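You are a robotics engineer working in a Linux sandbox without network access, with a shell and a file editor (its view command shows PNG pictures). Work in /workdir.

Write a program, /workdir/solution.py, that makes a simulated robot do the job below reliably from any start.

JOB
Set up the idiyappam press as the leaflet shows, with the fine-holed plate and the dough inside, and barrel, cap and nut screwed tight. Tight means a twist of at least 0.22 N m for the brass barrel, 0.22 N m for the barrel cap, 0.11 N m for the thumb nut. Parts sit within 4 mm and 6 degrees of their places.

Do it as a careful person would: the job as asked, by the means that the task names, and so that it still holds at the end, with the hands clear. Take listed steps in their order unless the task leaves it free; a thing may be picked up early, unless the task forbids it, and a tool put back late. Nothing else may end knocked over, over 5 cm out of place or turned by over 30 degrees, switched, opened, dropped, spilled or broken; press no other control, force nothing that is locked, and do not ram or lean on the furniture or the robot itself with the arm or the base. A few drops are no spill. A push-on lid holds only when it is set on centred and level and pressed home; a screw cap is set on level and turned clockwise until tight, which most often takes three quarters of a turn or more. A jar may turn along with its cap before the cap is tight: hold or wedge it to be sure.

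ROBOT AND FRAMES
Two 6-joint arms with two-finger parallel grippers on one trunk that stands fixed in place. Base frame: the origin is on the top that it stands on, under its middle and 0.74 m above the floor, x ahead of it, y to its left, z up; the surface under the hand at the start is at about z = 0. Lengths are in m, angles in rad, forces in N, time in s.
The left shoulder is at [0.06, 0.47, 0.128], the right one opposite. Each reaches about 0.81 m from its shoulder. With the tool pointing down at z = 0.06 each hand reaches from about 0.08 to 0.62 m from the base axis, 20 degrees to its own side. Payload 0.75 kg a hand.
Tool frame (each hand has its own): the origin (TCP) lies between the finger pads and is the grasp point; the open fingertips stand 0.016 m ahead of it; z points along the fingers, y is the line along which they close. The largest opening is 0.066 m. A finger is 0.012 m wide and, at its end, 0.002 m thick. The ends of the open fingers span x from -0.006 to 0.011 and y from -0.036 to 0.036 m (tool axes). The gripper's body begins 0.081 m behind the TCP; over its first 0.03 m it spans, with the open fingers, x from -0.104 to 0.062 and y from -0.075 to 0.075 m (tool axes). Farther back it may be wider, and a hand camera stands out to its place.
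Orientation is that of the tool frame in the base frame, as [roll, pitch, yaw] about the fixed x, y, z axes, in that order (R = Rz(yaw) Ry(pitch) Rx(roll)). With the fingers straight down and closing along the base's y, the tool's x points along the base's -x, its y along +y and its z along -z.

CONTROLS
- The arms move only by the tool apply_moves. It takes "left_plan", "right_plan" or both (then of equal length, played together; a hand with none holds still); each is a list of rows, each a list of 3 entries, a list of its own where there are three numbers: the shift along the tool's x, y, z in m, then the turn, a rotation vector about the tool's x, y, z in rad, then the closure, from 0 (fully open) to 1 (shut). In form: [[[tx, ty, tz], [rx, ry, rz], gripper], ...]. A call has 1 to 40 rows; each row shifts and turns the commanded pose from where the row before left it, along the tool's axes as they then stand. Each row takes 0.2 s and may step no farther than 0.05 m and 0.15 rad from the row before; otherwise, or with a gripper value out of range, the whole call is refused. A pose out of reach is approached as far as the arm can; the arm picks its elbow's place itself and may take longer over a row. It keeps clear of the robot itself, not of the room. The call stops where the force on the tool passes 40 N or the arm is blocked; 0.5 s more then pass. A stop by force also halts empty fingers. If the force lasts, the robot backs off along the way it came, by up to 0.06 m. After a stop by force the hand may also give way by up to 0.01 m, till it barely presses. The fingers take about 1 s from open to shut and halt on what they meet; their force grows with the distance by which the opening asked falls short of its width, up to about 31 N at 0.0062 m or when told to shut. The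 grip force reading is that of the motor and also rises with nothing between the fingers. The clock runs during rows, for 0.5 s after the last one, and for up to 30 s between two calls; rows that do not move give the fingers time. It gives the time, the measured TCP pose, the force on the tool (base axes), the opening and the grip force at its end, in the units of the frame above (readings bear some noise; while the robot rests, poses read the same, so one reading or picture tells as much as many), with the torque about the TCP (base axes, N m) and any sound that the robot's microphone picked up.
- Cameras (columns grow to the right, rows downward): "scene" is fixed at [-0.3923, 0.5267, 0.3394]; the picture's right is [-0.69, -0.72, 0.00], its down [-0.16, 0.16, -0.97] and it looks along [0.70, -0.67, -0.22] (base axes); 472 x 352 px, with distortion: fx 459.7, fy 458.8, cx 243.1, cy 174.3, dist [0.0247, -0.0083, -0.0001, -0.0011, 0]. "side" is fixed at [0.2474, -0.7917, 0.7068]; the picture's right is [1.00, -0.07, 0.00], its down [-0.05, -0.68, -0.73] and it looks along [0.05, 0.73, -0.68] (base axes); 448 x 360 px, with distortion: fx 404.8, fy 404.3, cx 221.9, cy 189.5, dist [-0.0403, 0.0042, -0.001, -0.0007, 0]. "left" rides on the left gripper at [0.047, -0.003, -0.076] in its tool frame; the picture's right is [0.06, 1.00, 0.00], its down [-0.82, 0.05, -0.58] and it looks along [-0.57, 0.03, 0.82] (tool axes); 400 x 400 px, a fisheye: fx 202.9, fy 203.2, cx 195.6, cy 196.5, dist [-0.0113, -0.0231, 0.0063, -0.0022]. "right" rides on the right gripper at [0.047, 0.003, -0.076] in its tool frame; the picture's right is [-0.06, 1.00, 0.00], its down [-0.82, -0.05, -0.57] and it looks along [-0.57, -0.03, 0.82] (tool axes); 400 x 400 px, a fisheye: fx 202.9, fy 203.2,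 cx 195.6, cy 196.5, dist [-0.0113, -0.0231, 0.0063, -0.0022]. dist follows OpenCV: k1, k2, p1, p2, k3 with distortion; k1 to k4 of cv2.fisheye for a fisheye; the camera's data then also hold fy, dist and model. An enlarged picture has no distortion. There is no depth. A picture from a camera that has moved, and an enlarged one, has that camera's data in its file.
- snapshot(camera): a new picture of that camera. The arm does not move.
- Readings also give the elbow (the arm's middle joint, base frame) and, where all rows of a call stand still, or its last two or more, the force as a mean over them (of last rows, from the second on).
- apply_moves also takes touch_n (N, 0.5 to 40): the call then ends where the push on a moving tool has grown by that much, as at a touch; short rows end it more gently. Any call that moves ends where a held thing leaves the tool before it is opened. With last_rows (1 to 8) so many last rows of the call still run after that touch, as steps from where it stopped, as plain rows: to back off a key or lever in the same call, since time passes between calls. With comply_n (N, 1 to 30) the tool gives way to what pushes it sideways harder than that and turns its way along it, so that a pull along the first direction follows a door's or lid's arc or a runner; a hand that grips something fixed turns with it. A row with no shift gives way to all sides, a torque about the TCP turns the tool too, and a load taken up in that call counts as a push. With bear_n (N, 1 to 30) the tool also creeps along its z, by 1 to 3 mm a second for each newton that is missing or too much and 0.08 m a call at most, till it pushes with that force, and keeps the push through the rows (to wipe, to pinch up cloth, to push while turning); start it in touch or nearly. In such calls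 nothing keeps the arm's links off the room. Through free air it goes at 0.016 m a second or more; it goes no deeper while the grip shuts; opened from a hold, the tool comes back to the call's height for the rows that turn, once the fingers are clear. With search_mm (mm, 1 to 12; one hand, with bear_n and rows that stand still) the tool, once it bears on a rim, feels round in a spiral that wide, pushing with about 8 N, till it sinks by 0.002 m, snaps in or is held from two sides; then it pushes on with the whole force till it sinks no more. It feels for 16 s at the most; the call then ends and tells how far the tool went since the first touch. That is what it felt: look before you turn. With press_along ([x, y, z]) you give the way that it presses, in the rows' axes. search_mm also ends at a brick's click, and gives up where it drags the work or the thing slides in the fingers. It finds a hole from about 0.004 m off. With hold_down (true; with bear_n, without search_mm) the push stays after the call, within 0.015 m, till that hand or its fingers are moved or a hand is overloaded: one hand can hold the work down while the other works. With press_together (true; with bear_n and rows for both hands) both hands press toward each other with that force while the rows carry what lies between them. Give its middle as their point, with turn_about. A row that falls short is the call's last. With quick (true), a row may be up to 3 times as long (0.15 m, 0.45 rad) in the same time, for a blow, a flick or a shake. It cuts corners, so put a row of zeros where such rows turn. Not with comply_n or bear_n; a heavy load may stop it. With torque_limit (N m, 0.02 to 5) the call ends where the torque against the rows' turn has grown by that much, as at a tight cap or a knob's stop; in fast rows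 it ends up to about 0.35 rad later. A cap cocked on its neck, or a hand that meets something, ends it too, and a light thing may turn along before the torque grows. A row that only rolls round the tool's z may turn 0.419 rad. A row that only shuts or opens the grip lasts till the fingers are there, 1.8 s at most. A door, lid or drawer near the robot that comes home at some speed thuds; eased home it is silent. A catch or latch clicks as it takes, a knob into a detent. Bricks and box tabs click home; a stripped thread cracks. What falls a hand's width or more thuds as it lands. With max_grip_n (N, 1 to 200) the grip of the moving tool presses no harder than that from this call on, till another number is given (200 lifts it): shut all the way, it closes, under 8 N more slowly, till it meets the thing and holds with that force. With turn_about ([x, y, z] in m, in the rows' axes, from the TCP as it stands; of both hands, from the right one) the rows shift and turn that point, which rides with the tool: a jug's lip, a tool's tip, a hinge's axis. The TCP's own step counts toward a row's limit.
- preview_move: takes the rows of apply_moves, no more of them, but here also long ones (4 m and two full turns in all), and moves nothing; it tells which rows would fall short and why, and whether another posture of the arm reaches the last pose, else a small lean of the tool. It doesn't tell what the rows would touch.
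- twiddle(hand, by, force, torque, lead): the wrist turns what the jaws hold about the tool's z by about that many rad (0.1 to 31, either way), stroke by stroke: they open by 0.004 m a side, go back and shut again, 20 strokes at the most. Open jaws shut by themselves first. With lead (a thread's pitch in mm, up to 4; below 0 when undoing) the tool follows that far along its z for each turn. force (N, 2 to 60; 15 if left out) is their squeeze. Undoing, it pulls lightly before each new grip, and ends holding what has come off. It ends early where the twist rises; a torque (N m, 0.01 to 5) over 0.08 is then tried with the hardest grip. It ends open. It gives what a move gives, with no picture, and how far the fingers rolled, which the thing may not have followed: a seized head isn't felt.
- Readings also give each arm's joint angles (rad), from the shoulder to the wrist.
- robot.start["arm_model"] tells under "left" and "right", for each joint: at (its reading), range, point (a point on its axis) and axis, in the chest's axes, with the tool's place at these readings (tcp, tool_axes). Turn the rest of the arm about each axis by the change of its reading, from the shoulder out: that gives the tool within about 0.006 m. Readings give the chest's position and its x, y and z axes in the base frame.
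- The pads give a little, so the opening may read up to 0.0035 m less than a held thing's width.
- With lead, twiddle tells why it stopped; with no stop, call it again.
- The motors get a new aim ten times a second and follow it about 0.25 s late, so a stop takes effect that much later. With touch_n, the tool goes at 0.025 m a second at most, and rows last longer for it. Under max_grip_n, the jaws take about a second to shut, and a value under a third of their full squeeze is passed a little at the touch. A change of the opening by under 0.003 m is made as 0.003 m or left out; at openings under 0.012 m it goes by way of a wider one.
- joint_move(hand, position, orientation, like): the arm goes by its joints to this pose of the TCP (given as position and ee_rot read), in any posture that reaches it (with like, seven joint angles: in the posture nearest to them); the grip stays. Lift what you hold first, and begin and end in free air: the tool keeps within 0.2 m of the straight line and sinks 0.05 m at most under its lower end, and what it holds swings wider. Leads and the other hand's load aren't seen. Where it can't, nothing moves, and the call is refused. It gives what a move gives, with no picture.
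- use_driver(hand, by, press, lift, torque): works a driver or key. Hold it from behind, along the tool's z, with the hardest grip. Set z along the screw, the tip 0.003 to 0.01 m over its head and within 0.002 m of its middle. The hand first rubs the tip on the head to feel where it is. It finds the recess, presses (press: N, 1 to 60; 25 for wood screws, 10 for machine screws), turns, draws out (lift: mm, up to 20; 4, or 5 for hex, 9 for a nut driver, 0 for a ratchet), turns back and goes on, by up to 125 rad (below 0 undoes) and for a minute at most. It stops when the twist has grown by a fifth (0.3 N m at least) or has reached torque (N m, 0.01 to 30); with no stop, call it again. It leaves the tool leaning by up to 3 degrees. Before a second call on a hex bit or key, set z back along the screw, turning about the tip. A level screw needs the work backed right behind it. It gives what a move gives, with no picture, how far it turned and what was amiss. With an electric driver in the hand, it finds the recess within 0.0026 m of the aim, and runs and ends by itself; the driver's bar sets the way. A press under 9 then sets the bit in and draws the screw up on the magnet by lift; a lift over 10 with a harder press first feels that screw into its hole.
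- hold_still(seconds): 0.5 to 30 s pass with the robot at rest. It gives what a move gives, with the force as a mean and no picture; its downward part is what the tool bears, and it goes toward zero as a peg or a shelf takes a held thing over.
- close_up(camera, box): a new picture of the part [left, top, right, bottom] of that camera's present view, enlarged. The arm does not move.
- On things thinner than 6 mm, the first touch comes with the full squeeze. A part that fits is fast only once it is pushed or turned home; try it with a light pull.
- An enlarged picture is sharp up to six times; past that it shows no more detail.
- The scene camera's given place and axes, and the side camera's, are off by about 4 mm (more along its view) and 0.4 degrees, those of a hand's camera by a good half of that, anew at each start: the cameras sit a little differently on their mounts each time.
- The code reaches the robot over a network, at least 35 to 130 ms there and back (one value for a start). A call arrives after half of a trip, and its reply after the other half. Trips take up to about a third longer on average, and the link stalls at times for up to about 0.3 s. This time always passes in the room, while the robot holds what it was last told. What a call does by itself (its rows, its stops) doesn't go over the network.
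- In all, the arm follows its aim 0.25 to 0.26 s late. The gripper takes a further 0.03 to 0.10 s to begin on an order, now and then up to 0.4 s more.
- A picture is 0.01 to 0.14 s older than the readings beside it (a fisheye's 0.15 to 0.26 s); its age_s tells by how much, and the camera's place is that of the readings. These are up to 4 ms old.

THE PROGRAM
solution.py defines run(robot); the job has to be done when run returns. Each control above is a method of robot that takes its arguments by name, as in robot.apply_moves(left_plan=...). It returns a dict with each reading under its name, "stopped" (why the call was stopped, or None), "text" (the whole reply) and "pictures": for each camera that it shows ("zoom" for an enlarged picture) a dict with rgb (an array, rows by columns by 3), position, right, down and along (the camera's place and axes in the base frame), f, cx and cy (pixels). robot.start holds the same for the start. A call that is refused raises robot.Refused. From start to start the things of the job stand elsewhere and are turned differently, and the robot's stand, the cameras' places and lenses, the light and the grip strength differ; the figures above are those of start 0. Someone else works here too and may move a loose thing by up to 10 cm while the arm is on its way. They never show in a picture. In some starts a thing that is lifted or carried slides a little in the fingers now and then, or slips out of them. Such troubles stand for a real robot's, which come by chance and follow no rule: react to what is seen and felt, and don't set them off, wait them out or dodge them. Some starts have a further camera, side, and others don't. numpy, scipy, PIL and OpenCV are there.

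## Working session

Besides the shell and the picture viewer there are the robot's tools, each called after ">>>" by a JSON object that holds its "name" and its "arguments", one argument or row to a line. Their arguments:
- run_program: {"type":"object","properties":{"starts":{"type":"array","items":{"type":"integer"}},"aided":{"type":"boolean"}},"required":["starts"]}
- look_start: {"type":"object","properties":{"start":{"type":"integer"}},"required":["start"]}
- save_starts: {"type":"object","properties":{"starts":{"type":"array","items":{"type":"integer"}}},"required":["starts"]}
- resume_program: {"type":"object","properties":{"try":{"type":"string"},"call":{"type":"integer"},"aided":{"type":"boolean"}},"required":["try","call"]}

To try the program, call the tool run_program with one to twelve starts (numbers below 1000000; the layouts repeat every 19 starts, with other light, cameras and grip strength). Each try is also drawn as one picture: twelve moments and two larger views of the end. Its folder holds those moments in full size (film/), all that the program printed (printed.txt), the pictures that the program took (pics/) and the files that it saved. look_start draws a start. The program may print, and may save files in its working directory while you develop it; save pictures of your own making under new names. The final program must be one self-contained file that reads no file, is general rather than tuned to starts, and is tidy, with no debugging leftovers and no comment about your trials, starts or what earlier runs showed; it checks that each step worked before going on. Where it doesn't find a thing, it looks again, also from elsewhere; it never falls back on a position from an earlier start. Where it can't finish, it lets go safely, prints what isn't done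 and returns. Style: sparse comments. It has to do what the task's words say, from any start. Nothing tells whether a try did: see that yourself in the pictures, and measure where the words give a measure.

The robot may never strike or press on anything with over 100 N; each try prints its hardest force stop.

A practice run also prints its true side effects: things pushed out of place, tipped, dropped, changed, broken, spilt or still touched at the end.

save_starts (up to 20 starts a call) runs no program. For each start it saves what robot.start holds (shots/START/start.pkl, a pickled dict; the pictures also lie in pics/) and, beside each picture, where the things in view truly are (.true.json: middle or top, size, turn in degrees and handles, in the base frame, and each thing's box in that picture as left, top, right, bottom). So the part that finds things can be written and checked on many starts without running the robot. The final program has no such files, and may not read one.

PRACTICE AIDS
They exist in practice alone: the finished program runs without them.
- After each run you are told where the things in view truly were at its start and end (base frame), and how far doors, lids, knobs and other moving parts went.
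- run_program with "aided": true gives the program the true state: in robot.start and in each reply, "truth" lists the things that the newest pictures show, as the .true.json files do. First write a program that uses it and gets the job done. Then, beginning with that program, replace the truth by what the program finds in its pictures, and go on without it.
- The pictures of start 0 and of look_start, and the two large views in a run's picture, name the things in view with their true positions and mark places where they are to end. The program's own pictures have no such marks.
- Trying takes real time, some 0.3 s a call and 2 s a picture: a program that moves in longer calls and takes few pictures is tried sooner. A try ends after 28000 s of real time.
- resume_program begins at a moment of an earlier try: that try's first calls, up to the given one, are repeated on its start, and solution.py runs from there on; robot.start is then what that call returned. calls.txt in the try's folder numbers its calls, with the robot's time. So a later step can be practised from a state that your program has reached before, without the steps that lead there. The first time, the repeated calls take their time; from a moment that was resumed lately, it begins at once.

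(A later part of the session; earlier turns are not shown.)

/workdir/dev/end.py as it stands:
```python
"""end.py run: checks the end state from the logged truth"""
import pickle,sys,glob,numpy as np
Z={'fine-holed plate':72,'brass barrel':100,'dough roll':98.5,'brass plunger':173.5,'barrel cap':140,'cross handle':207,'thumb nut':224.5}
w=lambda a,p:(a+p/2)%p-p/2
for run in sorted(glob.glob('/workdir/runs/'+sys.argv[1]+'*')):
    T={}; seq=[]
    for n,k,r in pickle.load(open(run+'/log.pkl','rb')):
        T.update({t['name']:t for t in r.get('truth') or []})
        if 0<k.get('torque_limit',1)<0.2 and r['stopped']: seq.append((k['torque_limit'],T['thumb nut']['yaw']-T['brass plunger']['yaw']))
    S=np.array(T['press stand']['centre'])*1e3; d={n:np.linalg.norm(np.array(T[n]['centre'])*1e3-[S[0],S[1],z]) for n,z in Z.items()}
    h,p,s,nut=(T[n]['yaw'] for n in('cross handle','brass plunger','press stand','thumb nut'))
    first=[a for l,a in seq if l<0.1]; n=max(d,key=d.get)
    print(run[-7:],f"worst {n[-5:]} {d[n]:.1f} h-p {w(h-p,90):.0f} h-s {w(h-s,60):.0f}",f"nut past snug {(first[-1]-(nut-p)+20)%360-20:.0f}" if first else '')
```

```bash
cd /workdir && cat src/c_things.py src/e_arm.py src/i_plan.py
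```

```text
# ---------------------------------------------------------------- things

RING = Lathe([(62, 1), (80, 1), (80, 9, 0.5), (78, 11, 0.5), (62, 11)])
HEAD = Lathe([(19, 51), (36, 51), (36, 60), (27.5, 60, 0.2), (27.5, 71, 0.6), (26.5, 72, 0.6), (24.6, 72), (24.6, 68),
              (19, 68)])
LEGS = [rod(rot_z(a) @ upper, rot_z(a) @ lower, 4.9) for a in around(3) + np.pi / 2
        for upper, lower in (((37, 0, 53), (61, 0, 43.5)), ((68, 0, 32), (71, 0, 12)))]
PLATE = Lathe([(0, 0), (22, 0), (23, 1), (23, 7), (22, 8), (0, 8)])
BARREL = Lathe([(29, 0), (31.5, 0), (31.5, 19), (29.5, 21), (24.5, 21, 0.5), (24.5, 79), (23.5, 80, 0.6),
                (22, 80, 0.6), (21, 79), (21, 16.6), (29, 16.6)])
DOUGH = Lathe([(0, 0), (16.1, 0), (19.35, 3), (19.35, 42), (16.1, 45), (0, 45)])
DISC = Lathe([(0, 0), (19.4, 0), (20.35, 0.9), (20.35, 8.65), (6, 11.8), (0, 11.8)])
STEM = [Lathe([(0, 11.8), (6, 11.8, 0), (6, 78), (0, 78)]), Block((-3.48, -3.48, 78), (3.48, 3.48, 91.9)),
        Lathe([(0, 91.9), (2.97, 91.9, 0), (2.97, 103.5, 0.5), (2, 105), (0, 105)])]
CAP = Lathe([(26, 0), (28.5, 0), (28.5, 15.5), (27, 17), (12, 17, 0.5), (12, 23), (11, 24), (6.6, 24), (6.6, 14),
             (26, 14)])
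HANDLE = Block((-69.7, -11.9, 0.2), (69.7, 11.9, 15.8), hole=8.3)
NUT = Lathe([(0, 12), (3.2, 12, 0), (3.2, 1.2), (4.5, 0), (14.05, 0), (14.05, 12), (11, 16.1, 0.3), (0, 19)])
BOARD = Block((-117.5, -30, 0), (117.5, 30, 12))
SAUCER = Lathe([(0, 0), (30, 0, 0), (48, 9.5, 0.5), (47.5, 11), (30, 4.5, 0.3), (0, 4.5)])
SHEET = Block((-210, 0, 0), (210, 2, 326)), pose((0, -0.0965, 0), rot_x(-35.7 * DEG))
OPENING, FINGER_REACH = 0.066, 0.016
FINGER_END = np.array([(-2 * MM, 0, FINGER_REACH), (9 * MM, 0, FINGER_REACH)])
SAUCER_FLOOR, PEG_TOP, PEGS = 4.5 * MM, 22 * MM, (0, -0.08, 0.08)


class Thing:
    """A thing on the table; patch is the part of it that has its colour, period its symmetry about its axis."""

    def __init__(self, name, colour, patch, others=(), period=0.0, grain=9):
        self.name, self.colour, self.period = name, colour, period
        self.patch, self.shape = Shape(*patch, grain=grain), Shape(*patch, *others, grain=grain)
        self.rests = [np.eye(4)]
        self.T = None

    def add_rests(self, *tilts):
        for tilt in tilts:
            T = pose(R=rot_y(tilt * DEG))
            middle = apply(T, self.shape.middle)
            self.rests.append(shifted(T, -np.r_[middle[:2], apply(T, self.shape.points)[:, 2].min()]))

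    def centre(self, T=None):
        return apply(self.T if T is None else T, self.shape.middle)


class Part(Thing):
    """A thing that is handled; it ends `seat` above the table.

    It is gripped across `width` at `height` on its axis, with the fingertips down to `tips`, and put on with
    the hand leaning by `slant` degrees at the most; the hand is clear of it `away` farther back. An arm lifts it
    up to `reach` from its shoulder, and it may swing by about `sway` between the pads.
    A thread is given as the height at which it starts, its pitch and the twist that makes it tight.
    """

    def __init__(self, name, colour, patch, others=(), *, seat, width, height, tips, slant=0, away=60, squeeze=200,
                 give=5, rim=0, reach=0.75, sway=0.1, thread=(0, 0, 0), period=0.0, tilts=()):
        super().__init__(name, colour, patch, others, period)
        self.seat, self.width, self.height, self.tips = seat * MM, width * MM, height * MM, tips * MM
        self.slant, self.away, self.squeeze, self.give, self.rim = slant * DEG, away * MM, squeeze, give * MM, rim * MM
        self.rise, self.pitch, self.torque = thread[0] * MM, thread[1] * MM, thread[2]
        self.opening = min(OPENING, self.width + 22 * MM)
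        self.length = self.shape.points[:, 2].max()
        self.reach, self.sway, self.host = reach, sway, None
        self.add_rests(*tilts)

    def grip(self, turn, tilt):
        """The tool's pose in the part's frame."""
        height, depth = self.height, FINGER_REACH - (self.height - self.tips)
        if abs(tilt) > 40 * DEG:
            height, depth = min(height, 0.56 * self.length), min(depth + 2 * MM, 11 * MM)
        beside = 3 * MM if tilt or (self.slant and not self.torque) else 0
        return spin(turn) @ pose(height * UP, rot_y(np.pi + tilt)) @ pose((-beside, 0, -depth))

    def drop(self, G):
        """How far above its seat the part is let go: on its thread, or so that the fingers stay off a rim."""
        tips = apply(G, FINGER_END)[:, 2].min()
        return max(self.rim + 1.5 * MM - tips - self.seat, self.rise)

    def fills(self, width):
        return -self.give < width - self.width < 2.5 * MM


class Kit:
    """Everything on the table. The parts are listed in the order in which they go on, each lined up on its host."""

    def __init__(self):
        self.stand = Part("stand", "brass", [HEAD, *LEGS], [RING], seat=0, width=55, height=67.5, tips=62.5,
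                          period=2 * np.pi / 3)
        self.plate = Part("fine-holed plate", "brass", [PLATE], seat=68, width=46, height=6, tips=3.5, slant=15,
                          rim=72)
        self.barrel = Part("barrel", "brass", [BARREL], seat=60, width=49, height=65, tips=55, slant=75, reach=0.62,
                           thread=(8, 3.2, 0.22), tilts=(96.9, 180))
        self.dough = Part("dough", "white", [DOUGH], seat=76, width=38.7, height=36, tips=30, slant=30, squeeze=3,
                          give=12, rim=140, tilts=(90,))
        self.plunger = Part("plunger", "brass", [DISC], STEM, seat=121, width=12, height=66, tips=58, slant=30,
                            period=np.pi / 2, tilts=(100.5,))
        self.cap = Part("cap", "brass", [CAP], seat=128, width=57, height=11.5, tips=7, away=96,
                        thread=(8, 3.2, 0.22), tilts=(90, 180))
        self.handle = Part("handle", "wood", [HANDLE], seat=199, width=24, height=9, tips=4, away=35, period=np.pi)
        self.nut = Part("nut", "brass", [NUT], seat=215, width=28.4, height=8, tips=4, slant=30, away=22,
                        sway=0.025, thread=(5.5, 1, 0.11), tilts=(90, 180))
        self.parts = [self.plate, self.barrel, self.dough, self.plunger, self.cap, self.handle, self.nut]
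        for part, host in zip(self.parts, [self.stand] * 2 + [self.barrel] * 3 + [self.plunger, self.handle]):
            part.host = host
        self.leaflet = Thing("leaflet", "pale", [SHEET], grain=16)
        self.rest = Thing("plate rest", "warm", [BOARD], period=np.pi)
        self.saucer = Thing("saucer", "steel", [SAUCER])
        self.dish = Thing("dough on its saucer", "white", [rod((0, 0, 48), (0, 0, 49), 17)],
                          [SAUCER, (DOUGH, pose(SAUCER_FLOOR * UP))])
        self.spares = [Thing("spare plate", "brass", [PLATE]) for _ in range(2)]
        self.things = [self.stand, *self.parts, self.leaflet, self.rest, self.saucer, *self.spares]

    def press(self, parts):
        """The stand with these parts on it, as one thing."""
        brass = [(solid, pose(part.seat * UP) @ T) for part in (self.stand, *parts) if part.colour == "brass"
                 for solid, T in part.patch.solids]
        return Thing("press", "brass", brass, [RING], self.stand.period)


# ---------------------------------------------------------------- arms

UPPER_ARM, FOREARM, HAND, ELBOW_BEND = 0.3059, 0.300, 0.1997, 0.196
JOINT_LOW = np.array([-1.3, -1.75, 0.45, -2.98, 0.15, -2.98])
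JOINT_HIGH = np.array([1.322, 1.17, 3.0, 2.98, 2.16, 2.98])
SLACK = np.array([0.025, 0.05, 0.2, 0.12, 0.12, 0.12])
DOWN = rot_y(np.pi)
SPIRAL = [radius * MM * rot_z(k * np.pi / 4)[0] for k, radius in enumerate([*np.linspace(0.8, 2.6, 22), 1.3, 0])]


def camera_pose(picture):
    axes = np.array([picture["right"], picture["down"], picture["along"]]).T
    return pose(picture["position"], Rotation.from_matrix(axes).as_matrix())


class Arm:
    """One arm. Joint angles are as read; tool poses are true ones, by way of the calibration."""

    def __init__(self, robot, side):
        self.robot, self.side, self.sign = robot, side, 1 if side == "right" else -1
        self.shoulder = np.array([0.06, -0.47 * self.sign, 0.128])
        self.offsets = np.zeros(6)
        self.aim, self.mate = None, None
        self.lead, self.trim = np.zeros(6), np.zeros(6)
        self.closure, self.load, self.in_hand, self.taken_from = 0.0, None, None, None
        self.read(robot.start)
        self.lens = robot.start["pictures"][side]
        self.mount, self.seen_mount = inverse(self.tool) @ camera_pose(self.lens), None

    def chain(self, q):
        """Elbow, wrist and tool pose at the joint angles q."""
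        base = rot_z(self.sign * q[0])
        fore = base @ rot_y(q[1] + q[2])
        elbow = self.shoulder + UPPER_ARM * (base @ rot_y(q[1] + ELBOW_BEND))[:, 2]
        wrist = elbow + FOREARM * fore[:, 2]
        R = fore @ rot_z(self.sign * q[3]) @ rot_y(q[4]) @ rot_z(self.sign * q[5])
        return elbow, wrist, pose(wrist + HAND * R[:, 2], R)

    def angles(self, T):
        w = T[:3, 3] - HAND * T[:3, 2] - self.shoulder
        c = np.clip((w @ w - UPPER_ARM ** 2 - FOREARM ** 2) / (2 * UPPER_ARM * FOREARM), -1, 1)
        bend = np.arccos(c)
        rise = np.arctan2(np.hypot(w[0], w[1]), w[2]) - np.arctan2(FOREARM * np.sin(bend), UPPER_ARM + FOREARM * c)
        M = (rot_z(heading(w)) @ rot_y(rise + bend)).T @ T[:3, :3]
        return np.array([self.sign * heading(w), rise - ELBOW_BEND, bend + ELBOW_BEND,
                         self.sign * heading(M[:, 2]), lean(M), self.sign * np.arctan2(M[2, 1], -M[2, 0])])

    def tool_at(self, q):
        return self.chain(q + self.offsets)[2]

    def reach(self, T, slack=1.0):
        """The joint angles for the tool pose T, or None."""
        q = self.angles(T) - self.offsets
        return q if ((q > JOINT_LOW + slack * SLACK) & (q < JOINT_HIGH - slack * SLACK)).all() else None

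    def read(self, reply):
        self.reply = reply
        R = Rotation.from_euler("xyz", reply[self.side + "_ee_rot"]).as_matrix()
        self.q = self.angles(pose(reply[self.side + "_position"], R))
        self.tool = self.tool_at(self.q)
        self.width = reply[self.side + "_gripper_width"]
        if self.load:
            self.load.T = self.tool @ self.in_hand

    def holding(self, T):
        """The tool pose that has the load at T."""
        return T @ inverse(self.in_hand)

    def pull(self, q):
        """How far the command has to lie beyond q to make up for sag and friction."""
        fore = FOREARM * np.sin(q[1] + q[2])
        span = fore + UPPER_ARM * np.sin(q[1] + ELBOW_BEND)
        sag = np.array([0, -38 * span, -27 * fore, 0, 0, 0])
        friction = np.array([2.5, 3 + 22 * abs(span), 5.2, 2.5, 2.8, 2])
        return (sag + friction * self.lead) * 1e-3 + self.trim

    def take_aim(self):
        """Puts the commanded pose, unknown after a stop, where the arm stands."""
        self.lead = np.zeros(6)
        q = self.q + self.pull(self.q)
        aim = self.chain(q)[2]
        self.read(self.robot.joint_move(
            hand=self.side, position=aim[:3, 3].tolist(), like=np.insert(q, 2, 0).tolist(),
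            orientation=Rotation.from_matrix(aim[:3, :3]).as_euler("xyz").tolist()))
        self.aim = aim

    def play(self, steps, **options):
        """Plays steps in the tool's frame; tells whether the call was stopped."""
        rows = [[S[:3, 3].tolist(), rot_log(S[:3, :3]).tolist(), self.closure] for S in steps]
        aim, self.aim = self.aim, None
        for i in range(0, len(rows), 40):
            self.read(self.robot.apply_moves(**{self.side + "_plan": rows[i:i + 40]}, **options))
            if self.reply["stopped"] or "out of reach" in self.reply["text"]:
                self.mate.aim = None
                return True
        if aim is not None:
            self.aim = functools.reduce(np.matmul, steps, aim)
        return False

    def follow(self, path, rest=0, free=True):
        """Goes through the postures; in free air, what it misses the last one by is learnt."""
        if self.aim is None:
            self.take_aim()
        aims, last = [self.aim], self.q
        for q in path:
            self.lead = np.clip(self.lead + (q - last) / 0.002, -1, 1)
            last = q
            aims += line(aims[-1], self.chain(q + self.pull(q))[2], 0.048)
        stopped = self.play([inverse(A) @ B for A, B in zip(aims, aims[1:])] + [np.eye(4)] * rest)
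        if stopped or np.abs(last - self.q)[:3].max() > 0.08:
            self.aim = None
            raise Trouble(f"the {self.side} arm was stopped on its way")
        if self.load and not self.load.fills(self.width):
            raise Trouble(f"the {self.load.name} has slipped out of the fingers")
        if free:
            self.learn(last, 0.3)

    def learn(self, q, share):
        self.trim += share * np.clip(q - self.q, -0.02, 0.02)

    def relax(self):
        """Eases the command, so that the arm neither pushes nor creeps."""
        self.lead = np.zeros(6)
        self.follow([self.q], free=False)

    def roll(self, angle, step, pitch=0.0, push=0.0, **options):
        """Turns the tool clockwise about its own axis, along a thread; tells whether it was stopped."""
        n = int(abs(angle) / step) + 1
        turns = [pose(pitch * angle / (2 * np.pi * n) * UP, rot_z(angle / n))] * n
        return self.play([pose(push * UP)] + turns, **options)

    def trace(self, poses, **options):
        path = [self.reach(T, 0) for T in poses]
        if any(q is None for q in path) or np.abs(np.diff([self.q] + path, axis=0)).max() > 0.6:
            raise Trouble(f"the {self.side} arm cannot go straight to its place")
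        self.follow(path, **options)

    def slide(self, T, step=0.015, **options):
        self.trace(line(self.tool, T, step), **options)

    def settle(self, T, within, tries=6):
        """Moves to T and corrects till the tool is that near to it, sideways."""
        for _ in range(tries):
            self.slide(T)
            miss = gap(T, self.tool)
            if norm(miss[:3] * [1, 1, 0.5]) < within:
                break

    def feel_round(self, T):
        self.trace([shifted(T, shift) for shift in SPIRAL], rest=1, free=False)

    def drag(self, shift):
        """Slides what is gripped over the table, bearing a part of its weight; gives how far it went."""
        start = self.tool
        aim = shifted(start, 0.006 * UP)
        for _ in range(int(norm(shift) / 0.008) + 6):
            self.trace([aim], free=False)
            left = (shift - gap(self.tool, start)[:3]) * [1, 1, 0]
            if norm(left) < 0.003:
                break
            aim = shifted(aim, left * min(0.8, 0.008 / norm(left)))
        self.relax()
        return gap(self.tool, start)[:3] * [1, 1, 0]

    def open_to(self, width, rest=0):
        self.closure = float(np.clip(1 - width / OPENING, 0, 1))
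        self.play([np.eye(4)] * (1 + rest))

    def shut(self, force):
        self.closure = 1.0
        self.play([np.eye(4)] * 3, max_grip_n=force)

    def snapshot(self):
        return View(self.robot.snapshot(camera=self.side)["pictures"][self.side], self)

    def sight(self, q, P):
        """The share of the points that the camera sees from the posture q, past the fingers and the load."""
        view = View(self.lens, self)
        view.q = q
        view.place()
        clear = self.load.shape.hit(view.tool @ self.in_hand, P, view.eye - P) > 1
        return np.mean(clear & view.sample(view.free, view.project(P)))

    def close_up(self, points, border):
        """An enlarged picture of the points and a border round them."""
        whole = View(self.lens, self)
        uv = whole.project(points)
        border = border * whole.focal[0] / norm(points.mean(0) - whole.eye)
        low = np.clip(uv.min(0) - border, 0, whole.size - 30)
        high = np.clip(uv.max(0) + border, low + 30, whole.size)
        reply = self.robot.close_up(camera=self.side, box=[int(v) for v in (*low, *high)])
        return View(reply["pictures"]["zoom"], self)


# ---------------------------------------------------------------- choosing grips

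APPROACH, LIFT = 0.06, 0.04
MIDDLE = np.array([0.28, 0, 0])
TILTS = np.r_[np.arange(-165, 181, 15), 40, 130, -140] * DEG  # the last three just allow a low part to be turned over


def strain(q):
    """A cost that grows as joints come near their limits."""
    margin = np.minimum(q - JOINT_LOW, JOINT_HIGH - q) / SLACK
    return float(np.exp(-margin / 1.5).sum())


def grips(part, T):
    """Grips on the part at T, with their tilts, that have the fingers closing about level and pointing down."""
    for turn in around(2) if part.period == np.pi else heading(T[2]) + around(24):
        ahead, beside, up = T[2, :3] @ rot_z(turn)
        for tilt in TILTS:
            if abs(beside) < 0.3 and np.sin(tilt) * ahead + np.cos(tilt) * up > 0.48:
                yield tilt, part.grip(turn, tilt)


def holds(part, T, rooms, slack=0.5, away=APPROACH, above=LIFT, slant=np.pi):
    """For each arm and tilt, the cost and the pose of the best grip on the part at T."""
    best = {}
    for room in rooms:
        arm, options = room.arm, []
        for tilt, G in grips(part, T):
            tool = T @ G
            q = arm.reach(tool, slack) if abs(tilt) < slant + 0.01 else None
            if q is not None:
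                near = [arm.reach(S, slack) for S in (backed(tool, away), shifted(tool, above * UP))]
                if all(p is not None and np.abs(p - q).max() < 1 for p in near):
                    slope = np.arccos(-tool[2, 2].clip(-1, 1))
                    stretch = np.exp((norm(tool[:2, 3] - arm.shoulder[:2]) - part.reach) / 0.02)
                    cost = strain(q) + 0.3 * strain(near[1]) + slope + slope ** 2 + stretch + 5 * abs(tool[2, 1])
                    options.append((cost, tilt, G, q, near[0]))
        for cost, tilt, G, q, before in sorted(options, key=lambda option: option[0]):
            if cost < best.get((arm, tilt), (np.inf,))[0]:
                clear = min(room.gap(q, part.opening), room.gap(before, part.opening))
                cost += 1.5 * np.exp(-clear / 0.006)
                if clear > 2.5 * MM and cost < best.get((arm, tilt), (np.inf,))[0]:
                    best[arm, tilt] = cost, G
    return best


def free_places(part, rest, room, turns):
    """Poses on the table, well apart, at which the part has room in that way of resting."""
    low = KDTree(room.points[room.points[:, 2] < 0.1, :2])
    grid = np.mgrid[0.1:0.47:0.01, -0.34:0.35:0.01].reshape(2, -1).T
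    for T in [spin(turn) @ rest for turn in turns]:
        footprint = np.unique((apply(T, part.shape.points)[:, :2] / 0.012).round(), axis=0) * 0.012
        space = low.query(grid[:, None] + footprint, distance_upper_bound=0.04)[0].min(1).clip(0, 0.04)
        spots = []
        for i in np.argsort(0.15 * np.abs(grid[:, 1]) - space):
            if space[i] > 0.015 and all(norm(grid[i] - s) > 0.04 + 0.25 * len(turns) ** 0.5 * abs(s[1]) for s in spots):
                spots.append(grid[i])
                yield shifted(T, np.r_[grid[i], 0])


def next_hop(part, goals, rooms, away):
    """The arm and grip for taking the part now and where to put it down (None: it can go straight on), or None.

    goals holds a cost for each arm and tilt with which the part can be put on.
    """
    here = holds(part, part.T, rooms, away=away, above=min(away, LIFT))
    onward = {key: (cost, None) for key, cost in goals.items()}
    stops = []
    for rests in ([], part.rests[:1], part.rests[1:2]):
        for rest in rests:
            turns = around(6) if rest[2, 2] < 0.99 else around(12)[:6] if part.period == np.pi else [0]
            stops += [(T, holds(part, T, rooms, 1.2)) for T in free_places(part, rest, rooms[0], turns)]
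        for _, (T, there) in itertools.product(range(3), stops):
            rest_cost = min((there[key][0] + onward[key][0] for key in there if key in onward), default=np.inf)
            for key, (cost, G) in there.items():
                total = cost + rest_cost + 2 + norm(T[:2, 3] - part.T[:2, 3])
                if total < onward.get(key, (np.inf,))[0]:
                    onward[key] = total, (T, G)
        ways = [(here[key][0] + onward[key][0], i, key) for i, key in enumerate(here) if key in onward]
        if ways:
            key = min(ways)[2]
            return key[0], here[key][1], onward[key][1]
    return None


def rakes(part, rooms):
    """Ways to draw the part toward the table's middle under one fingertip: cost, arm, tool pose and shift."""
    centre = part.centre()
    top = np.r_[centre[:2], apply(part.T, part.shape.points)[:, 2].max()]
    for room, way, slope, side in itertools.product(rooms, around(48), (0.7, 0.85, 1.0), (-1, 1)):
        R = rot_z(way) @ rot_y(np.pi - slope) @ rot_z(side * np.pi / 2)
        tip = (3.5 * MM, -side * (OPENING / 2 + 2 * MM), FINGER_REACH)
        tool = pose(top + 4 * MM * rot_z(way)[:, 0] - R @ tip, R)
        for veer in (-0.5, 0, 0.5) if room.arm.reach(tool, 0.3) is not None else ():
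            shift = -0.08 * rot_z(way + veer)[:, 0]
            qs = [room.arm.reach(shifted(tool, d), 0.3) for d in (0, LIFT * UP, shift / 2, shift)]
            gain = norm(centre - MIDDLE) - norm(centre + shift - MIDDLE)
            if gain > 0.02 and all(q is not None for q in qs) and np.ptp(qs, axis=0).max() < 1:
                clear = min(room.gap(q, OPENING) for q in qs)
                space = min(room.load_gap(part.shape, T) for T in line(part.T, shifted(part.T, shift), 0.02))
                if min(clear, space) > 3 * MM:
                    yield strain(qs[0]) + 3 * np.exp(-clear / 0.01) + abs(veer) - 10 * gain, room.arm, tool, shift


def side_hold(room, part, point, slopes):
    """The best heading and grip for a hold from the side, below a hand that turns the nut, or None.

    point is the TCP's place in the part's frame, with the part's x turned to that heading.
    """
    arm, options = room.arm, []
    turner = pose(np.r_[part.T[:2, 3], 0.228], DOWN)
    room.points = np.concatenate([room.points, *(apply(turner @ spin(a), BODY_POINTS) for a in around(12))])
    for way, slope, roll in itertools.product(around(36), slopes, around(2)):
        G = pose(point, rot_y(np.pi / 2 + slope) @ rot_z(roll))
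        qs = [arm.reach(backed(pose(part.T[:3, 3], rot_z(way)) @ G, away), 0.5) for away in (0, APPROACH)]
        if all(q is not None for q in qs) and np.ptp(qs, axis=0).max() < 1:
            clear = min(room.gap(q, 0.04) for q in qs)
            if clear > 3 * MM:
                options.append((max(map(strain, qs)) + 3 * np.exp(-clear / 0.01) + abs(slope), way, G))
    return min(options, key=lambda option: option[0])[1:] if options else None
```

```bash
cd /workdir && cat src/d_view.py src/f_room.py dev/o_dev.py dev/o_t.py
```

```text
# ---------------------------------------------------------------- pictures

# Convex pieces of the finger on the +y side, y counted from its pad.
FINGER = [np.array(piece) * MM for piece in (
    [(8.5, 0, 16), (-1.3, 0, 16), (8.5, 2, 16), (-1.3, 2, 16), (19.5, 6, -37), (19.5, 25, -37), (-27, 7, -55)],
    [(22, 7, -40), (26, 7, -50), (26, 32, -50), (24, 32, -60), (24, 7, -60), (20, 32, -37), (-27, 7, -55),
     (-13, 6, -71), (10, 32, -71)])]
FINGERTIP = np.array([(-10.6, 2.46, -10), (-1.29, -0.15, 15.62), (8.52, -0.06, 15.87), (8.37, 1.53, 16.29),
                      (13.7, 12.9, -10)])
FINE = (3, 2, 1.4, 1, 0.8)
WIDE = (12, 8, 5, *FINE)


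def finger_pieces(width):
    return [(piece + [0, width / 2, 0]) * [1, side, 1] for piece in FINGER for side in (-1, 1)]


def paint(picture, pieces, value):
    """Fills the convex hull of each set of pixels."""
    for uv in pieces:
        cv2.fillConvexPoly(picture, cv2.convexHull(np.clip(uv * 8, -3e5, 3e5).astype(np.int32)), value, shift=3)
    return picture


class View:
    """A hand camera's picture, with the arm's joint angles and opening at that time."""

    def __init__(self, picture, arm):
        self.rgb, self.arm, self.q, self.width = picture["rgb"], arm, arm.q, arm.width
        self.size = np.array(self.rgb.shape[1::-1])
        self.focal = np.array([picture["f"], picture.get("fy", picture["f"])])
        self.middle = np.array([picture["cx"], picture["cy"]])
        self.fisheye = np.array(picture["dist"]) if picture.get("model") == "fisheye" else None
        lab = cv2.cvtColor(self.rgb.astype(np.float32) / 255, cv2.COLOR_RGB2Lab)
        self.lab = cv2.GaussianBlur(lab, (0, 0), 0.7)
        self.gx, self.gy = cv2.Scharr(self.lab, -1, 1, 0) / 32, cv2.Scharr(self.lab, -1, 0, 1) / 32
        self.place()
        hue, saturation, value = cv2.split(cv2.cvtColor(self.rgb.astype(np.float32) / 255, cv2.COLOR_RGB2HSV))
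        warm = (saturation > 0.45) & (value > 0.1) & (hue > 5) & (hue < 65)
        light = self.lab[..., 0]
        table = np.percentile(light[self.free], 40) if self.free.any() else 0
        nearby = cv2.medianBlur(light.astype(np.uint8), min(int(self.focal[0] / 4) * 2 + 1, 255))
        self.colours = {"brass": warm & (hue > 30), "wood": warm & (hue <= 30), "warm": warm,
                        "pale": (light > table + 14) & (saturation < 0.3),
                        "steel": (light > np.maximum(nearby + 4, table + 9)) & (saturation < 0.3),
                        "white": (light > np.maximum(nearby + 17, table + 24)) & (saturation < 0.3)}

    def place(self):
        """Sets the camera's pose and the mask of usable pixels from the arm's present calibration."""
        self.tool = self.arm.tool_at(self.q)
        self.T = self.tool @ self.arm.mount
        self.eye = self.T[:3, 3]
        fingers = [self.project(apply(self.tool, corners)) for corners in finger_pieces(self.width)]
        free = paint(np.ones(self.rgb.shape[:2], np.uint8), fingers, 0)
        free = cv2.erode(free, np.ones((3, 3), np.uint8), iterations=int(2 + self.focal[0] / 100))
        self.free = free > 0
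        if self.fisheye is not None:
            rows, columns = np.indices(free.shape)
            self.free &= (np.hypot(columns - self.middle[0], rows - self.middle[1]) < 205) & (rows < 340)

    def project(self, P):
        P = (P - self.eye) @ self.T[:3, :3]
        if self.fisheye is None:
            return P[:, :2] / np.maximum(P[:, 2:], MM) * self.focal + self.middle
        r = np.hypot(P[:, 0], P[:, 1]) + 1e-12
        angle = np.minimum(np.arctan2(r, P[:, 2]), 1.5)
        bent = angle * np.polyval(np.r_[self.fisheye[::-1], 1], angle ** 2)
        return P[:, :2] * (bent / r)[:, None] * self.focal + self.middle

    def rays(self, uv):
        xy = (uv - self.middle) / self.focal
        if self.fisheye is not None:
            xy = cv2.fisheye.undistortPoints(xy[None], np.eye(3), self.fisheye)[0]
        return unit(np.c_[xy, np.ones(len(xy))]) @ self.T[:3, :3].T

    def at_height(self, uv, z):
        rays = self.rays(np.reshape(uv, (-1, 2)))
        return self.eye + rays * (z - self.eye[2]) / np.minimum(rays[:, 2:], -1e-3)

    def sample(self, mask, uv):
        inside = ((uv > 3) & (uv < self.size - 4)).all(1)
        u, v = np.where(inside[:, None], uv, 0).round().astype(int).T
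        return inside * mask[v, u]

    def edges_near(self, P, tangents, reach):
        """For each point, the offsets and strengths of the picture's edges that run along its tangent."""
        uv = self.project(P)
        along = unit(self.project(P + tangents * 1e-4) - uv)
        across = along[:, ::-1] * [1, -1]
        d = np.arange(-reach, reach + 0.1, 0.5)
        gx = gy = 0
        for k in (-1.2, 0, 1.2):
            where = (uv[:, None] + d[:, None] * across[:, None] + k * along[:, None]).astype(np.float32)
            gx = gx + cv2.remap(self.gx, where, None, cv2.INTER_CUBIC) / 3
            gy = gy + cv2.remap(self.gy, where, None, cv2.INTER_CUBIC) / 3
        slope, stray = (norm(gx * e[:, 0, None, None] + gy * e[:, 1, None, None], axis=2) for e in (across, along))
        a, b, c = slope[:, :-2], slope[:, 1:-1], slope[:, 2:]
        peak = np.where((b > a) & (b >= c) & (b > 2 * stray[:, 1:-1]), b, 0)
        offset = d[1:-1] + 0.25 * (a - c) / np.minimum(a - 2 * b + c, -1e-6)
        best = np.argsort(-peak, 1)[:, :4]
        peak = np.take_along_axis(peak, best, 1)
        return uv, across, np.take_along_axis(offset, best, 1), peak ** 2 / (peak ** 2 + 4)

    def visible_edges(self, shape, T, hiders):
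        step = 5 * norm(apply(T, shape.middle) - self.eye) / self.focal[0]
        X, tangents, normals, weights = shape.edges(apply(inverse(T), self.eye), step)
        P = apply(T, X + 0.15 * MM * normals)
        seen = self.sample(self.free, self.project(P))
        for other, S in [(shape, T), *hiders]:
            seen[seen] = other.hit(S, P[seen], self.eye - P[seen]) > 1
        return X[seen], tangents[seen], weights[seen]


class Fit:
    """Moves a shape till its edges lie on those in the views.

    spread is how far it may stray from the guess, in shifts and turns along the given axes.
    """

    def __init__(self, views, shape, guess, spread, hiders=(), blurs=FINE, axes=np.eye(3)):
        self.T, self.quality = guess, 0.0
        root = np.kron(np.eye(2), axes) / spread
        for blur in blurs:
            found = [edges for edges in (self.edges(view, shape, hiders, blur) for view in views) if edges]
            if not found:
                self.quality = 0.0
                return
            J, weights, offsets, strengths = (np.concatenate(column) for column in zip(*found))
            step, back = np.zeros(6), gap(guess, self.T)
            prior = root @ root.T * max(weights.sum() / 10, 1)  # the edge points' errors go together
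            for _ in range(8):
                vote = strengths * np.exp(-0.5 * ((offsets - (J @ step)[:, None]) / blur) ** 2)
                total = vote.sum(1)
                trust = weights * total / (total + 0.15)
                weighted = J * trust[:, None] / blur ** 2
                self.information = J.T @ weighted
                wanted = (vote * offsets).sum(1) / (total + 1e-9)
                step = np.linalg.solve(self.information + prior, weighted.T @ wanted + prior @ back)
            self.T, self.quality = nudge(self.T, step), trust.sum() / weights.sum()

    def edges(self, view, shape, hiders, blur):
        """How the shape's visible edge points move across the picture with its pose, and the edges near them."""
        X, tangents, weights = view.visible_edges(shape, self.T, hiders)
        if len(X) < 6:
            return None
        P = apply(self.T, X)
        uv, across, offsets, strengths = view.edges_near(P, tangents @ self.T[:3, :3].T, int(2.5 * blur + 2))
        G = np.stack([((view.project(P + e * 1e-5) - uv) * across).sum(1) / 1e-5 for e in np.eye(3)], 1)
        return np.c_[G, np.cross(P - self.T[:3, 3], G)], weights, offsets, strengths


quality = operator.attrgetter("quality")


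def best_fit(views, shape, guess, spread, hiders=(), axes=np.eye(3), good=0.7):
    """Fits from the guess and from poses round it, till one fit is good."""
    steps = np.kron(np.eye(2), axes) * spread
    loosest = [steps[:, i] for i in np.argsort(-norm(steps, axis=0) * ([1] * 3 + [shape.radius] * 2 + [0]))[:3]]
    tries = [(0, FINE), (0, WIDE[2:]), (0, WIDE)] + [(k * d, WIDE[1:]) for d in loosest for k in (-0.6, 0.6)]
    best = None
    for step, blurs in tries:
        fit = Fit(views, shape, nudge(guess, step + np.zeros(6)), spread, hiders, blurs, axes)
        if best is None or fit.quality > best.quality:
            best = fit
        if best.quality > good:
            break
    return best


# ---------------------------------------------------------------- keeping clear

FINGER_BOXES = np.array([[(-7, 0, 6), (12, 4, 15)], [(-15, 0, -12), (15, 10, 6)], [(-19, 1, -23), (18, 15, -12)],
                         [(-25, 1, -35), (21, 19, -23)], [(-38, 4, -81), (29, 34, -35)]]) * MM
BODY_BOXES = np.array([[(-110, -80, -115), (66, 80, -77)], [(-125, -80, -165), (66, 80, -115)],
                       [(30, -25, -95), (72, 25, -60)]]) * MM
BODY_CORNERS = np.array([c for box in BODY_BOXES for c in itertools.product(*box.T)])
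BODY_POINTS = Shape(*(Block(*box / MM) for box in BODY_BOXES), grain=30).points
POST = Shape(rod((0, 0, 0), (0, 0, 50), 52), rod((0, 0, 50), (0, 0, 110), 38), rod((0, 0, 100), (-190, 0, 600), 22),
             grain=18).points
PEDESTAL = Shape(rod((0, 0, 0), (0, 0, 15), 105), rod((0, 0, 15), (0, 0, 90), 68), grain=22).points
LINK_RADIUS = 0.045


def box_distance(P, boxes):
    if not len(P):
        return 1.0
    outside = np.maximum(np.maximum(boxes[:, 0] - P[:, None], P[:, None] - boxes[:, 1]), 0)
    return np.sqrt((outside ** 2).sum(2).min())


def link_distance(P, a, b):
    t = np.clip((P - a) @ (b - a) / ((b - a) @ (b - a)), 0, 1)
    return norm(P - a - t[:, None] * (b - a), axis=1).min() - LINK_RADIUS


def arm_points(arm):
    elbow, wrist, T = arm.chain(arm.q)
    joints = [arm.shoulder, elbow, wrist, backed(T, 0.16)[:3, 3]]
    links = [rod(a / MM, b / MM, LINK_RADIUS / MM) for a, b in zip(joints, joints[1:])]
    hand = np.concatenate([BODY_POINTS, *finger_pieces(arm.width)])
    return np.r_[Shape(*links, grain=35).points, apply(arm.tool, hand)]


class Room:
    """What one arm has to keep clear of."""

    def __init__(self, arm, others, things, wall):
        self.arm, self.wall = arm, wall
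        robot = [POST, *map(arm_points, others)] + [PEDESTAL + arm.shoulder * [1, side, 0] for side in (-1, 1)]
        self.points = np.concatenate(robot + [apply(thing.T, thing.shape.points) for thing in things])

    def hand_gap(self, T, width):
        P = (self.points - T[:3, 3]) @ T[:3, :3]
        P = P[(np.abs(P - [-0.025, 0, -0.07]) < [0.14, 0.125, 0.135]).all(1)]
        beside = np.c_[P[:, 0], np.abs(P[:, 1]) - width / 2, P[:, 2]]
        body = apply(T, BODY_CORNERS)
        lowest = apply(T, np.concatenate(FINGER) * [1, 0, 1])[:, 2].min() - abs(T[2, 1]) * (width / 2 + 3 * MM)
        return min(box_distance(P, BODY_BOXES), box_distance(beside, FINGER_BOXES), lowest + 2 * MM,
                   body[:, 2].min(), self.wall - body[:, 0].max(), 0.04)

    def load_gap(self, shape, T):
        P = (self.points - T[:3, 3]) @ T[:3, :3]
        P = P[norm(P - shape.middle, axis=1) < shape.radius + 0.04]
        return min(shape.tree.query(P)[0].min(initial=1) - 2 * MM, 0.04)

    def gap(self, q, width, in_hand=None):
        """The least distance from the arm at q, and what it carries, to anything else."""
        elbow, wrist, _ = self.arm.chain(q)
        T = self.arm.tool_at(q)
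        least = min(self.hand_gap(T, width), link_distance(self.points, elbow, wrist),
                    link_distance(self.points, wrist, backed(T, 0.16)[:3, 3]))
        if in_hand is not None:
            shape, S = self.arm.load.shape, T @ in_hand
            least = min(least, self.load_gap(shape, S), apply(S, shape.points)[:, 2].min())
        return least

    def raised(self, q, height, aside=0):
        """A posture like q with the tool at least that high, drawn in toward the shoulder where it has to be."""
        T = self.arm.tool_at(q)
        inward = unit((self.arm.shoulder - T[:3, 3]) * [1, 1, 0])
        for pull_in in (0, 0.03, 0.07, 0.12):
            higher = self.arm.reach(shifted(T, max(height - T[2, 3], 0) * UP + pull_in * inward + aside), 0.3)
            if higher is not None and np.abs(higher - q).max() < 1.2:
                return higher
        return q

    def spaced(self, corners, step):
        path = []
        for a, b in zip(corners, corners[1:]):
            middle = self.arm.chain((a + b) / 2)[2]
            d = np.abs(gap(self.arm.chain(a)[2], middle)) + np.abs(gap(self.arm.chain(b)[2], middle))
            n = int(max(norm(d[:3]) / step, norm(d[3:]) / 0.11, np.abs(b - a).max() / 0.14)) + 1
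            if np.abs(b - a).max() > 1e-6:
                path += [a + (b - a) * k / n for k in range(1, n + 1)]
        return path or [corners[-1]]

    def route(self, goal):
        """The clearest of some ways to the posture goal."""
        arm = self.arm
        start, measure = arm.q, lambda q: self.gap(q, arm.width, arm.in_hand)
        ends = min(measure(start), measure(goal))
        ways = [[start, self.raised(start, height), self.raised(goal, height), goal]
                for height in (0.15, 0.19, 0.23, 0.27, 0.31)]
        for a, b in [way[1:3] for way in ways[::2]]:
            drawn_in = [np.r_[q[0], -0.35, 1.75, 0, 1.74, q[5]] for q in (a, b)]
            ways += [[start, a, drawn_in[0], b, goal], [start, a, drawn_in[1], b, goal],
                     [start, a, *drawn_in, b, goal]]
        a, b = ways[3][1:3]
        for aside in 0.1 * circle(1, 1):
            ways += [[start, self.raised(start, 0.27, aside), b, goal], [start, a, self.raised(goal, 0.27, aside), goal]]
        ways.insert(0 if apart(arm.tool, arm.tool_at(goal)) < 0.06 else 5, [start, goal])
        best, best_gap = None, min(0.006, 0.5 * ends)
        for way in ways:
            path = self.spaced(way, 0.03 if arm.load else 0.04)
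            least = 1.0
            for q in self.spaced(way, 0.015):
                near_end = min(np.abs(q - start).max(), np.abs(q - goal).max())
                least = min(least, measure(q) + max(0.02 - ends, 0) * max(1 - near_end / 0.12, 0))
                if least <= best_gap:
                    break
            else:
                best, best_gap = path, least
                if least > 0.018:
                    break
        if best is None:
            raise Trouble(f"there is no clear way for the {arm.side} arm")
        return best
import pickle, os, time, traceback, glob
np.set_printoptions(suppress=True,linewidth=200,precision=2)
NM={'stand':'press stand','plate rest':'plate rest','barrel':'brass barrel','cap':'barrel cap','plunger':'brass plunger','nut':'thumb nut','handle':'cross handle','dough':'dough roll','fine-holed plate':'fine-holed plate','leaflet':'leaflet','saucer':'steel saucer'}
RESUME=None; RB=None; LOGF=None; DEPTH=[0]; JOB=None
class Log:
    def __init__(s,robot,n=0): s.r=robot; s.n=n; s.log=[]; s.start=robot.start; s.Refused=robot.Refused; s.truth={}; s.t=0; s._add('start',{},robot.start)
    def _add(s,n,k,r):
        d={a:b for a,b in r.items() if a!='pictures'}; d['pictures']={}; d['call']=s.n; s.t=r.get('time_s',s.t)
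        for t in r.get('truth') or []: s.truth[t['name']]=t
        for c,p in r.get('pictures',{}).items():
            f=sorted((x for x in os.listdir('pics') if x.endswith('_'+c+'.png')),key=lambda x:int(x.split('_')[0]))
            d['pictures'][c]=dict({a:b for a,b in p.items() if a!='rgb'},file=f[-1] if f else None); p['file']=f[-1] if f else None
        s.log.append((n,k,d))
        if r.get('stopped') or 'out of reach' in r.get('text','') or any(w in r.get('text','').lower() for w in('sound','heard')): say('!!',extra(r))
    def __getattr__(s,n):
        if n.startswith('__'): raise AttributeError(n)
        def f(**k):
            s.n+=1
            try: r=getattr(s.r,n)(**k)
            except s.Refused as e: say('REFUSED',n,e); raise
            s._add(n,k,r); return r
        return f
    def save(s): pickle.dump(s.log,open('log.pkl','wb'))
def say(*a):
    if LOGF: print(f'{RB.n:4d} {RB.t:4.0f} '+' '*DEPTH[0],*a,file=LOGF,flush=True)
def state(J):
    K=J.kit; ix=lambda t:None if t is None else K.things.index(t)
    return dict(T=[t.T for t in K.things],n=RB.n,calibrated=J.calibrated,lists={k:[ix(t) for t in getattr(J,k)] for k in('fitted','to_do','tight')},
        arms=[dict({k:v for k,v in a.__dict__.items() if k not in('robot','load','reply','mate')},load=ix(a.load),reply={k:v for k,v in a.reply.items() if k!='pictures'}) for a in J.arms])
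def ckpt(J,name):
    pickle.dump(state(J),open(f'ck_{RB.n}.pkl','wb')); say(f'== {name}: ck_{RB.n}')
def restore(cls,robot,path):
    s=pickle.load(open(path,'rb')); robot.n=s['n']; robot.start=dict(robot.start,**{k:v for a in s['arms'] for k,v in a['reply'].items() if k not in robot.start}); robot.start['pictures']={a['side']:a['lens'] for a in s['arms']}
    J=cls(robot); K=J.kit
    for t,T in zip(K.things,s['T']): t.T=T
    for k,v in s['lists'].items(): setattr(J,k,[K.things[i] for i in v])
    J.calibrated=s['calibrated']
    for a,d in zip(J.arms,s['arms']): a.__dict__.update(d); a.load=None if d['load'] is None else K.things[d['load']]
    return J
def errs(J,only=None):
    out=[]
    for t in J.kit.things:
        if only and t not in only: continue
        if t.T is None: out.append(t.name[:7]+' NONE'); continue
        if t.name in NM and NM[t.name] in RB.truth:
            W=RB.truth[NM[t.name]]; out.append(f'{t.name[:7]} {((t.centre()-W["centre"])*1e3).round().astype(int)}')
        else: out.append(f'{t.name[:7]} {(t.centre()*1e3).round().astype(int)}')
    return ' '.join(out)
def overlay(v,items,name=None,k=1):
    im=cv2.resize(v.rgb[:,:,::-1].copy(),None,fx=k,fy=k,interpolation=cv2.INTER_CUBIC)
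    for i,(shape,T) in enumerate(items):
        X=v.visible_edges(shape,T,[h for j,h in enumerate(items) if j!=i])[0]
        for u in v.project(apply(T,X)) if len(X) else []:
            u=np.round((u+0.5)*k-0.5).astype(int); im[u[1],u[0]]=(255,0,255); im[u[1],u[0]+1]=(255,255,0)
    if name: cv2.imwrite(name,im)
    return im
def rd(arm):
    r=arm.reply; s=arm.side; return f"F{np.array(r[s+'_ft_force'])} M{np.array(r[s+'_moment'])} w{arm.width*1e3:.1f} g{r[s+'_grip_force']} stop={r['stopped']}"
def tr(name):
    t=RB.truth.get(NM.get(name,name)); return '' if t is None else f"true {t['centre']} yaw {t['yaw']} tilt {t['tilt']}"
def extra(r):
    return ' | '.join(l for l in r['text'].split('\n') if not l.startswith(('left_','right_','chest','time_s')))[:400]
SC=np.array([1e3,1e3,1e3,57.3,57.3,57.3])
def brief(x):
    if isinstance(x,Arm): return x.side
    if isinstance(x,Thing): return x.name[:7]
    if isinstance(x,np.ndarray) and x.shape==(4,4): return f'{(x[:3,3]*1e3).round().astype(int)}L{lean(x)/DEG:.0f}'.replace('  ',' ')
    if isinstance(x,(float,np.floating)): return f'{x:.3f}'
    if isinstance(x,(tuple,list)): return '('+','.join(map(brief,x[:4]))+')'
    if isinstance(x,(dict,Room,View)): return '.'
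    return str(x)
_best_fit=best_fit
def best_fit(views,shape,guess,*a,**k):
    f=_best_fit(views,shape,guess,*a,**k); t=next((t for t in JOB.kit.things if t.shape is shape),JOB.kit.dough if len(shape.solids)==1 else JOB.kit.stand); W=RB.truth.get(NM.get(t.name))
    say(f'fit {t.name[:7]} q{f.quality:.2f} d',(gap(f.T,guess)*SC).round(1),'at',(f.T[:3,3]*1e3).round(1),f'L{lean(f.T)/DEG:.1f}','' if W is None else f'err {((t.centre(f.T)-W["centre"])*1e3).round(1)}')
    overlay(views[0],[(shape,f.T)],f'v{RB.n:04d}.jpg'); return f
def traced(owner,name,after=None,before=None):
    g=getattr(owner,name) if owner else globals()[name]
    def f(*a,**k):
        shown=a[1:] if owner and owner is not Arm else a
        if before: before(*a)
        say(name,*[brief(x) for x in shown]); DEPTH[0]+=1; t=time.process_time()
        try: r=g(*a,**k)
        except Trouble as e: say('x',e); raise
        finally: DEPTH[0]-=1
        t=time.process_time()-t
        if r is not None or after: say('->',name,'' if r is None else brief(r),after(*a) if after else '')
        return r
    if owner: setattr(owner,name,f)
    else: globals()[name]=f
for _n in('draw_out','put_down','set_aside','free_hands','pick','put_on','is_seated','turn_handle','look_round','screw','screw_against','place_stand','calibrate','find_press','find_on_press'):
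    traced(Job,_n)
traced(Job,'recover',before=lambda J,p:ckpt(J,'recover'))
traced(Job,'take_stock',lambda J,p:errs(J))
traced(Job,'search',lambda J,v,t:errs(J,[t])+' '+brief(t.T)+' '+tr(t.name))
traced(Job,'is_on_stem')
_vfs=Job.view_from_sides
def vfs(J,thing,spot):
    n=RB.n; V=_vfs(J,thing,spot); say('spot',spot,'views',len(V)); ckpt(J,f'viewed from {n}'); return V
Job.view_from_sides=vfs
traced(Job,'mount',lambda J,p:tr(p.name),lambda J,p:ckpt(J,'mount '+p.name))
traced(Job,'tighten',lambda J,p:tr(p.name),lambda J,p:ckpt(J,'tighten '+p.name))
traced(Job,'close_on',lambda J,a,p:f'w{a.width*1e3:.1f}')
traced(Job,'stroke',lambda J,a,p,*_:tr(p.name)+f' z{a.tool[2,3]*1e3:.1f}')
traced(Job,'lower',lambda J,a,T,*_:f'left {(gap(a.load.T,T)*SC).round(1)}')
traced(None,'hole_count')
traced(Job,'insert',before=lambda J,a,p,T:say('entry',(gap(p.T,T)*SC).round(1)))
_trace=Arm.trace
def _tr(a,poses,**k):
    if len(poses)==len(SPIRAL) and a.load and k.get('rest')==1 and norm(poses[0][:3,3]-poses[-1][:3,3])<0.001:
        z=a.tool[2,3]; _trace(a,poses,**k); say(f'wiggle {(z-poses[-1][2,3])*1e3:.1f}>{(a.tool[2,3]-poses[-1][2,3])*1e3:.1f} at {a.load.T[2,3]*1e3:.0f}')
    else: _trace(a,poses,**k)
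Arm.trace=_tr
_next_hop=next_hop
def next_hop(part,*a,**k):
    r=_next_hop(part,*a,**k)
    if r is None: say('hop none'); return r
    arm,G,stop=r; say('hop',part.name[:7],arm.side,'tilt',round(np.arccos(np.clip(-G[2,2],-1,1))/DEG),None if stop is None else brief(stop[0])); return r
def go(J):
    J.work(); print('left to do:',[p.name for p in J.to_do],f'calls {RB.n} t {RB.t:.0f} cpu {time.process_time():.0f}')
def run(robot):
    global RB,LOGF,JOB
    RB=Log(robot); LOGF=open('log.txt','w')
    try:
        JOB=restore(Job,RB,RESUME) if RESUME else Job(RB)
        go(JOB)
    except Exception: print(traceback.format_exc()[-1200:])
    finally: RB.save()
def reread(J,n):
    RB.n=n
    for a in J.arms: a.read(RB.start); a.aim=None; a.closure=float(np.clip(1-a.width/OPENING,0,1))
def yaws(tag,*names):
    RB.snapshot(camera='scene'); print(tag,' '.join(f"{n} {RB.truth[NM[n]]['yaw']:.0f} z{RB.truth[NM[n]]['centre'][2]}" for n in names))
RESUME='/workdir/runs/048_start44/ck_70.pkl'
def go(J):
    J.recover(J.to_do[0]); J.mount(J.to_do[0]); print('mounted',[p.name for p in J.fitted])
```

```bash
cd /workdir && python3 dev/lg.py 055_start50 70 135; python3 dev/end.py 055
```

```text
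# 055_start50
71 146 fit fine-ho q0.84 d [-0.1 0.2 -0.2 0. 0.1 0.1] at [326.5 139.1 60.4] L0.3 err [0.6 2.2 0.4]
71 146 put_on left fine-ho
73 151 fit fine-ho q0.81 d [0. 0.1 -0. 0.2 0.1 0.1] at [232.5 -115.8 115.9] L0.7 err [2.5 1.2 0.9]
74 151 fit stand q0.70 d [-0.1 -0.1 0.6 0. 0. -0.4] at [260.5 -100.9 0.6] L0.0 err [2.6 1.1 1.1]
76 154 fit fine-ho q0.84 d [0. 0.1 0.1 0.1 -0.1 -0.2] at [262.1 -100.5 82.1] L0.5 err [3.1 1.5 0.1]
76 154 lower left [261 -101 76]L0
78 156 -> lower True left [0.8 0.5 -1.5 0.1 -0.2 -0. ]
81 158 entry [-0.1 -0.4 8.3 -0.2 -0.1 0. ]
81 158 insert left fine-ho [261 -101 69]L0
81 158 lower left [261 -101 73]L0 0
82 160 -> lower True left [-0.3 -0.1 -0.7 -0.2 -0.1 0. ]
82 160 -> insert True
84 163 is_seated left fine-ho 0.000
85 163 fit stand q0.70 d [0.2 0. 0.4 0. 0. 0.5] at [260.7 -100.9 0.4] L0.0 err [2.7 1.1 0.9]
86 163 fit fine-ho q0.80 d [-0.2 0.2 -0.7 -0.2 0.1 0. ] at [260.5 -100.8 67.7] L0.2 err [2.6 1.2 -0.3]
86 163 -> is_seated True
86 163 -> mount true [0.258, -0.102, 0.072] yaw -30.0 tilt 0
86 163 == mount barrel: ck_86
86 163 mount barrel
86 163 place_stand
86 163 hop barrel left tilt 60 None
86 163 pick left barrel [-8 0 46]L120
89 170 fit barrel q0.78 d [-0.6 -0.4 0.1 0. -0.2 -0.5] at [143. 76.6 34. ] L96.7 err [1.2 0.9 0.1]
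91 171 fit barrel q0.78 d [0.2 0.1 -0.1 -0. 0. -0. ] at [143.2 76.7 33.9] L96.8 err [1.4 1. -0. ]
93 173 fit barrel q0.77 d [-0.2 -0.1 0.4 -0. 0. 0. ] at [143. 76.7 34.2] L96.8 err [1.2 0.9 0.3]
93 173 close_on left barrel
94 174 -> close_on w48.6
96 176 fit barrel q0.76 d [0.1 0.2 -0.1 -0.1 0. -0.1] at [142.6 79.6 69.7] L96.8 err [1.8 0.8 0.8]
96 176 put_on left barrel
99 187 fit barrel q0.78 d [-0. -0.1 -0. -0.1 0. -0. ] at [244.1 -157.8 83.1] L0.5 err [3. 0.7 0. ]
100 187 fit stand q0.68 d [0.9 -0.2 0.5 -0. -0. 0.1] at [261.7 -101.1 0.5] L0.0 err [3.6 1. 1. ]
102 190 fit barrel q0.16 d [2.3 7.3 -0.4 3. -1.1 -0.1] at [261.2 -95.4 85.3] L3.2 err [5.5 9.3 0.2]
102 190 x the barrel is not seen between the fingers
102 190 x the barrel is not seen between the fingers
102 190 == recover: ck_102
102 190 recover barrel
102 190 free_hands
102 190 set_aside left
103 192 put_down left [143 77 34]L97 [-7 0 46]L120
106 202 fit barrel q0.11 d [-0.2 -0.1 0.9 -0.8 5. -0. ] at [144.4 77.2 76.6] L101.6 err [2.1 0.5 0.4]
110 208 fit barrel q0.40 d [9.1 -1. -2.2 0.1 -0.8 0.6] at [152. 75.6 32. ] L95.9 err [-3.8 0.3 -1.3]
112 211 take_stock barrel
129 250 find_press (.,.,.,.)
129 250 -> find_press True
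129 250 search (.,.,.,.) barrel
start44 worst andle 3.0 h-p 1 h-s 8 nut past snug 67
start45 worst andle 3.3 h-p 1 h-s 0 nut past snug 70
start49 worst  roll 1.5 h-p -1 h-s 0 nut past snug 74
start50 worst  roll 419.9 h-p -14 h-s 24 
start53 worst b nut 430.5 h-p 1 h-s -15 
start56 worst  roll 2.7 h-p -1 h-s -1 nut past snug 72
start58 worst andle 3.0 h-p -1 h-s 0 nut past snug 85
start60 worst b nut 2.7 h-p -1 h-s 0 nut past snug 70
start62 worst andle 3.0 h-p 5 h-s 1 nut past snug 72
start65 worst  roll 1.5 h-p -1 h-s -1 nut past snug 70
start67 worst  roll 2.3 h-p 1 h-s 0 nut past snug 81
start72 worst b nut 428.4 h-p 1 h-s -14 
```

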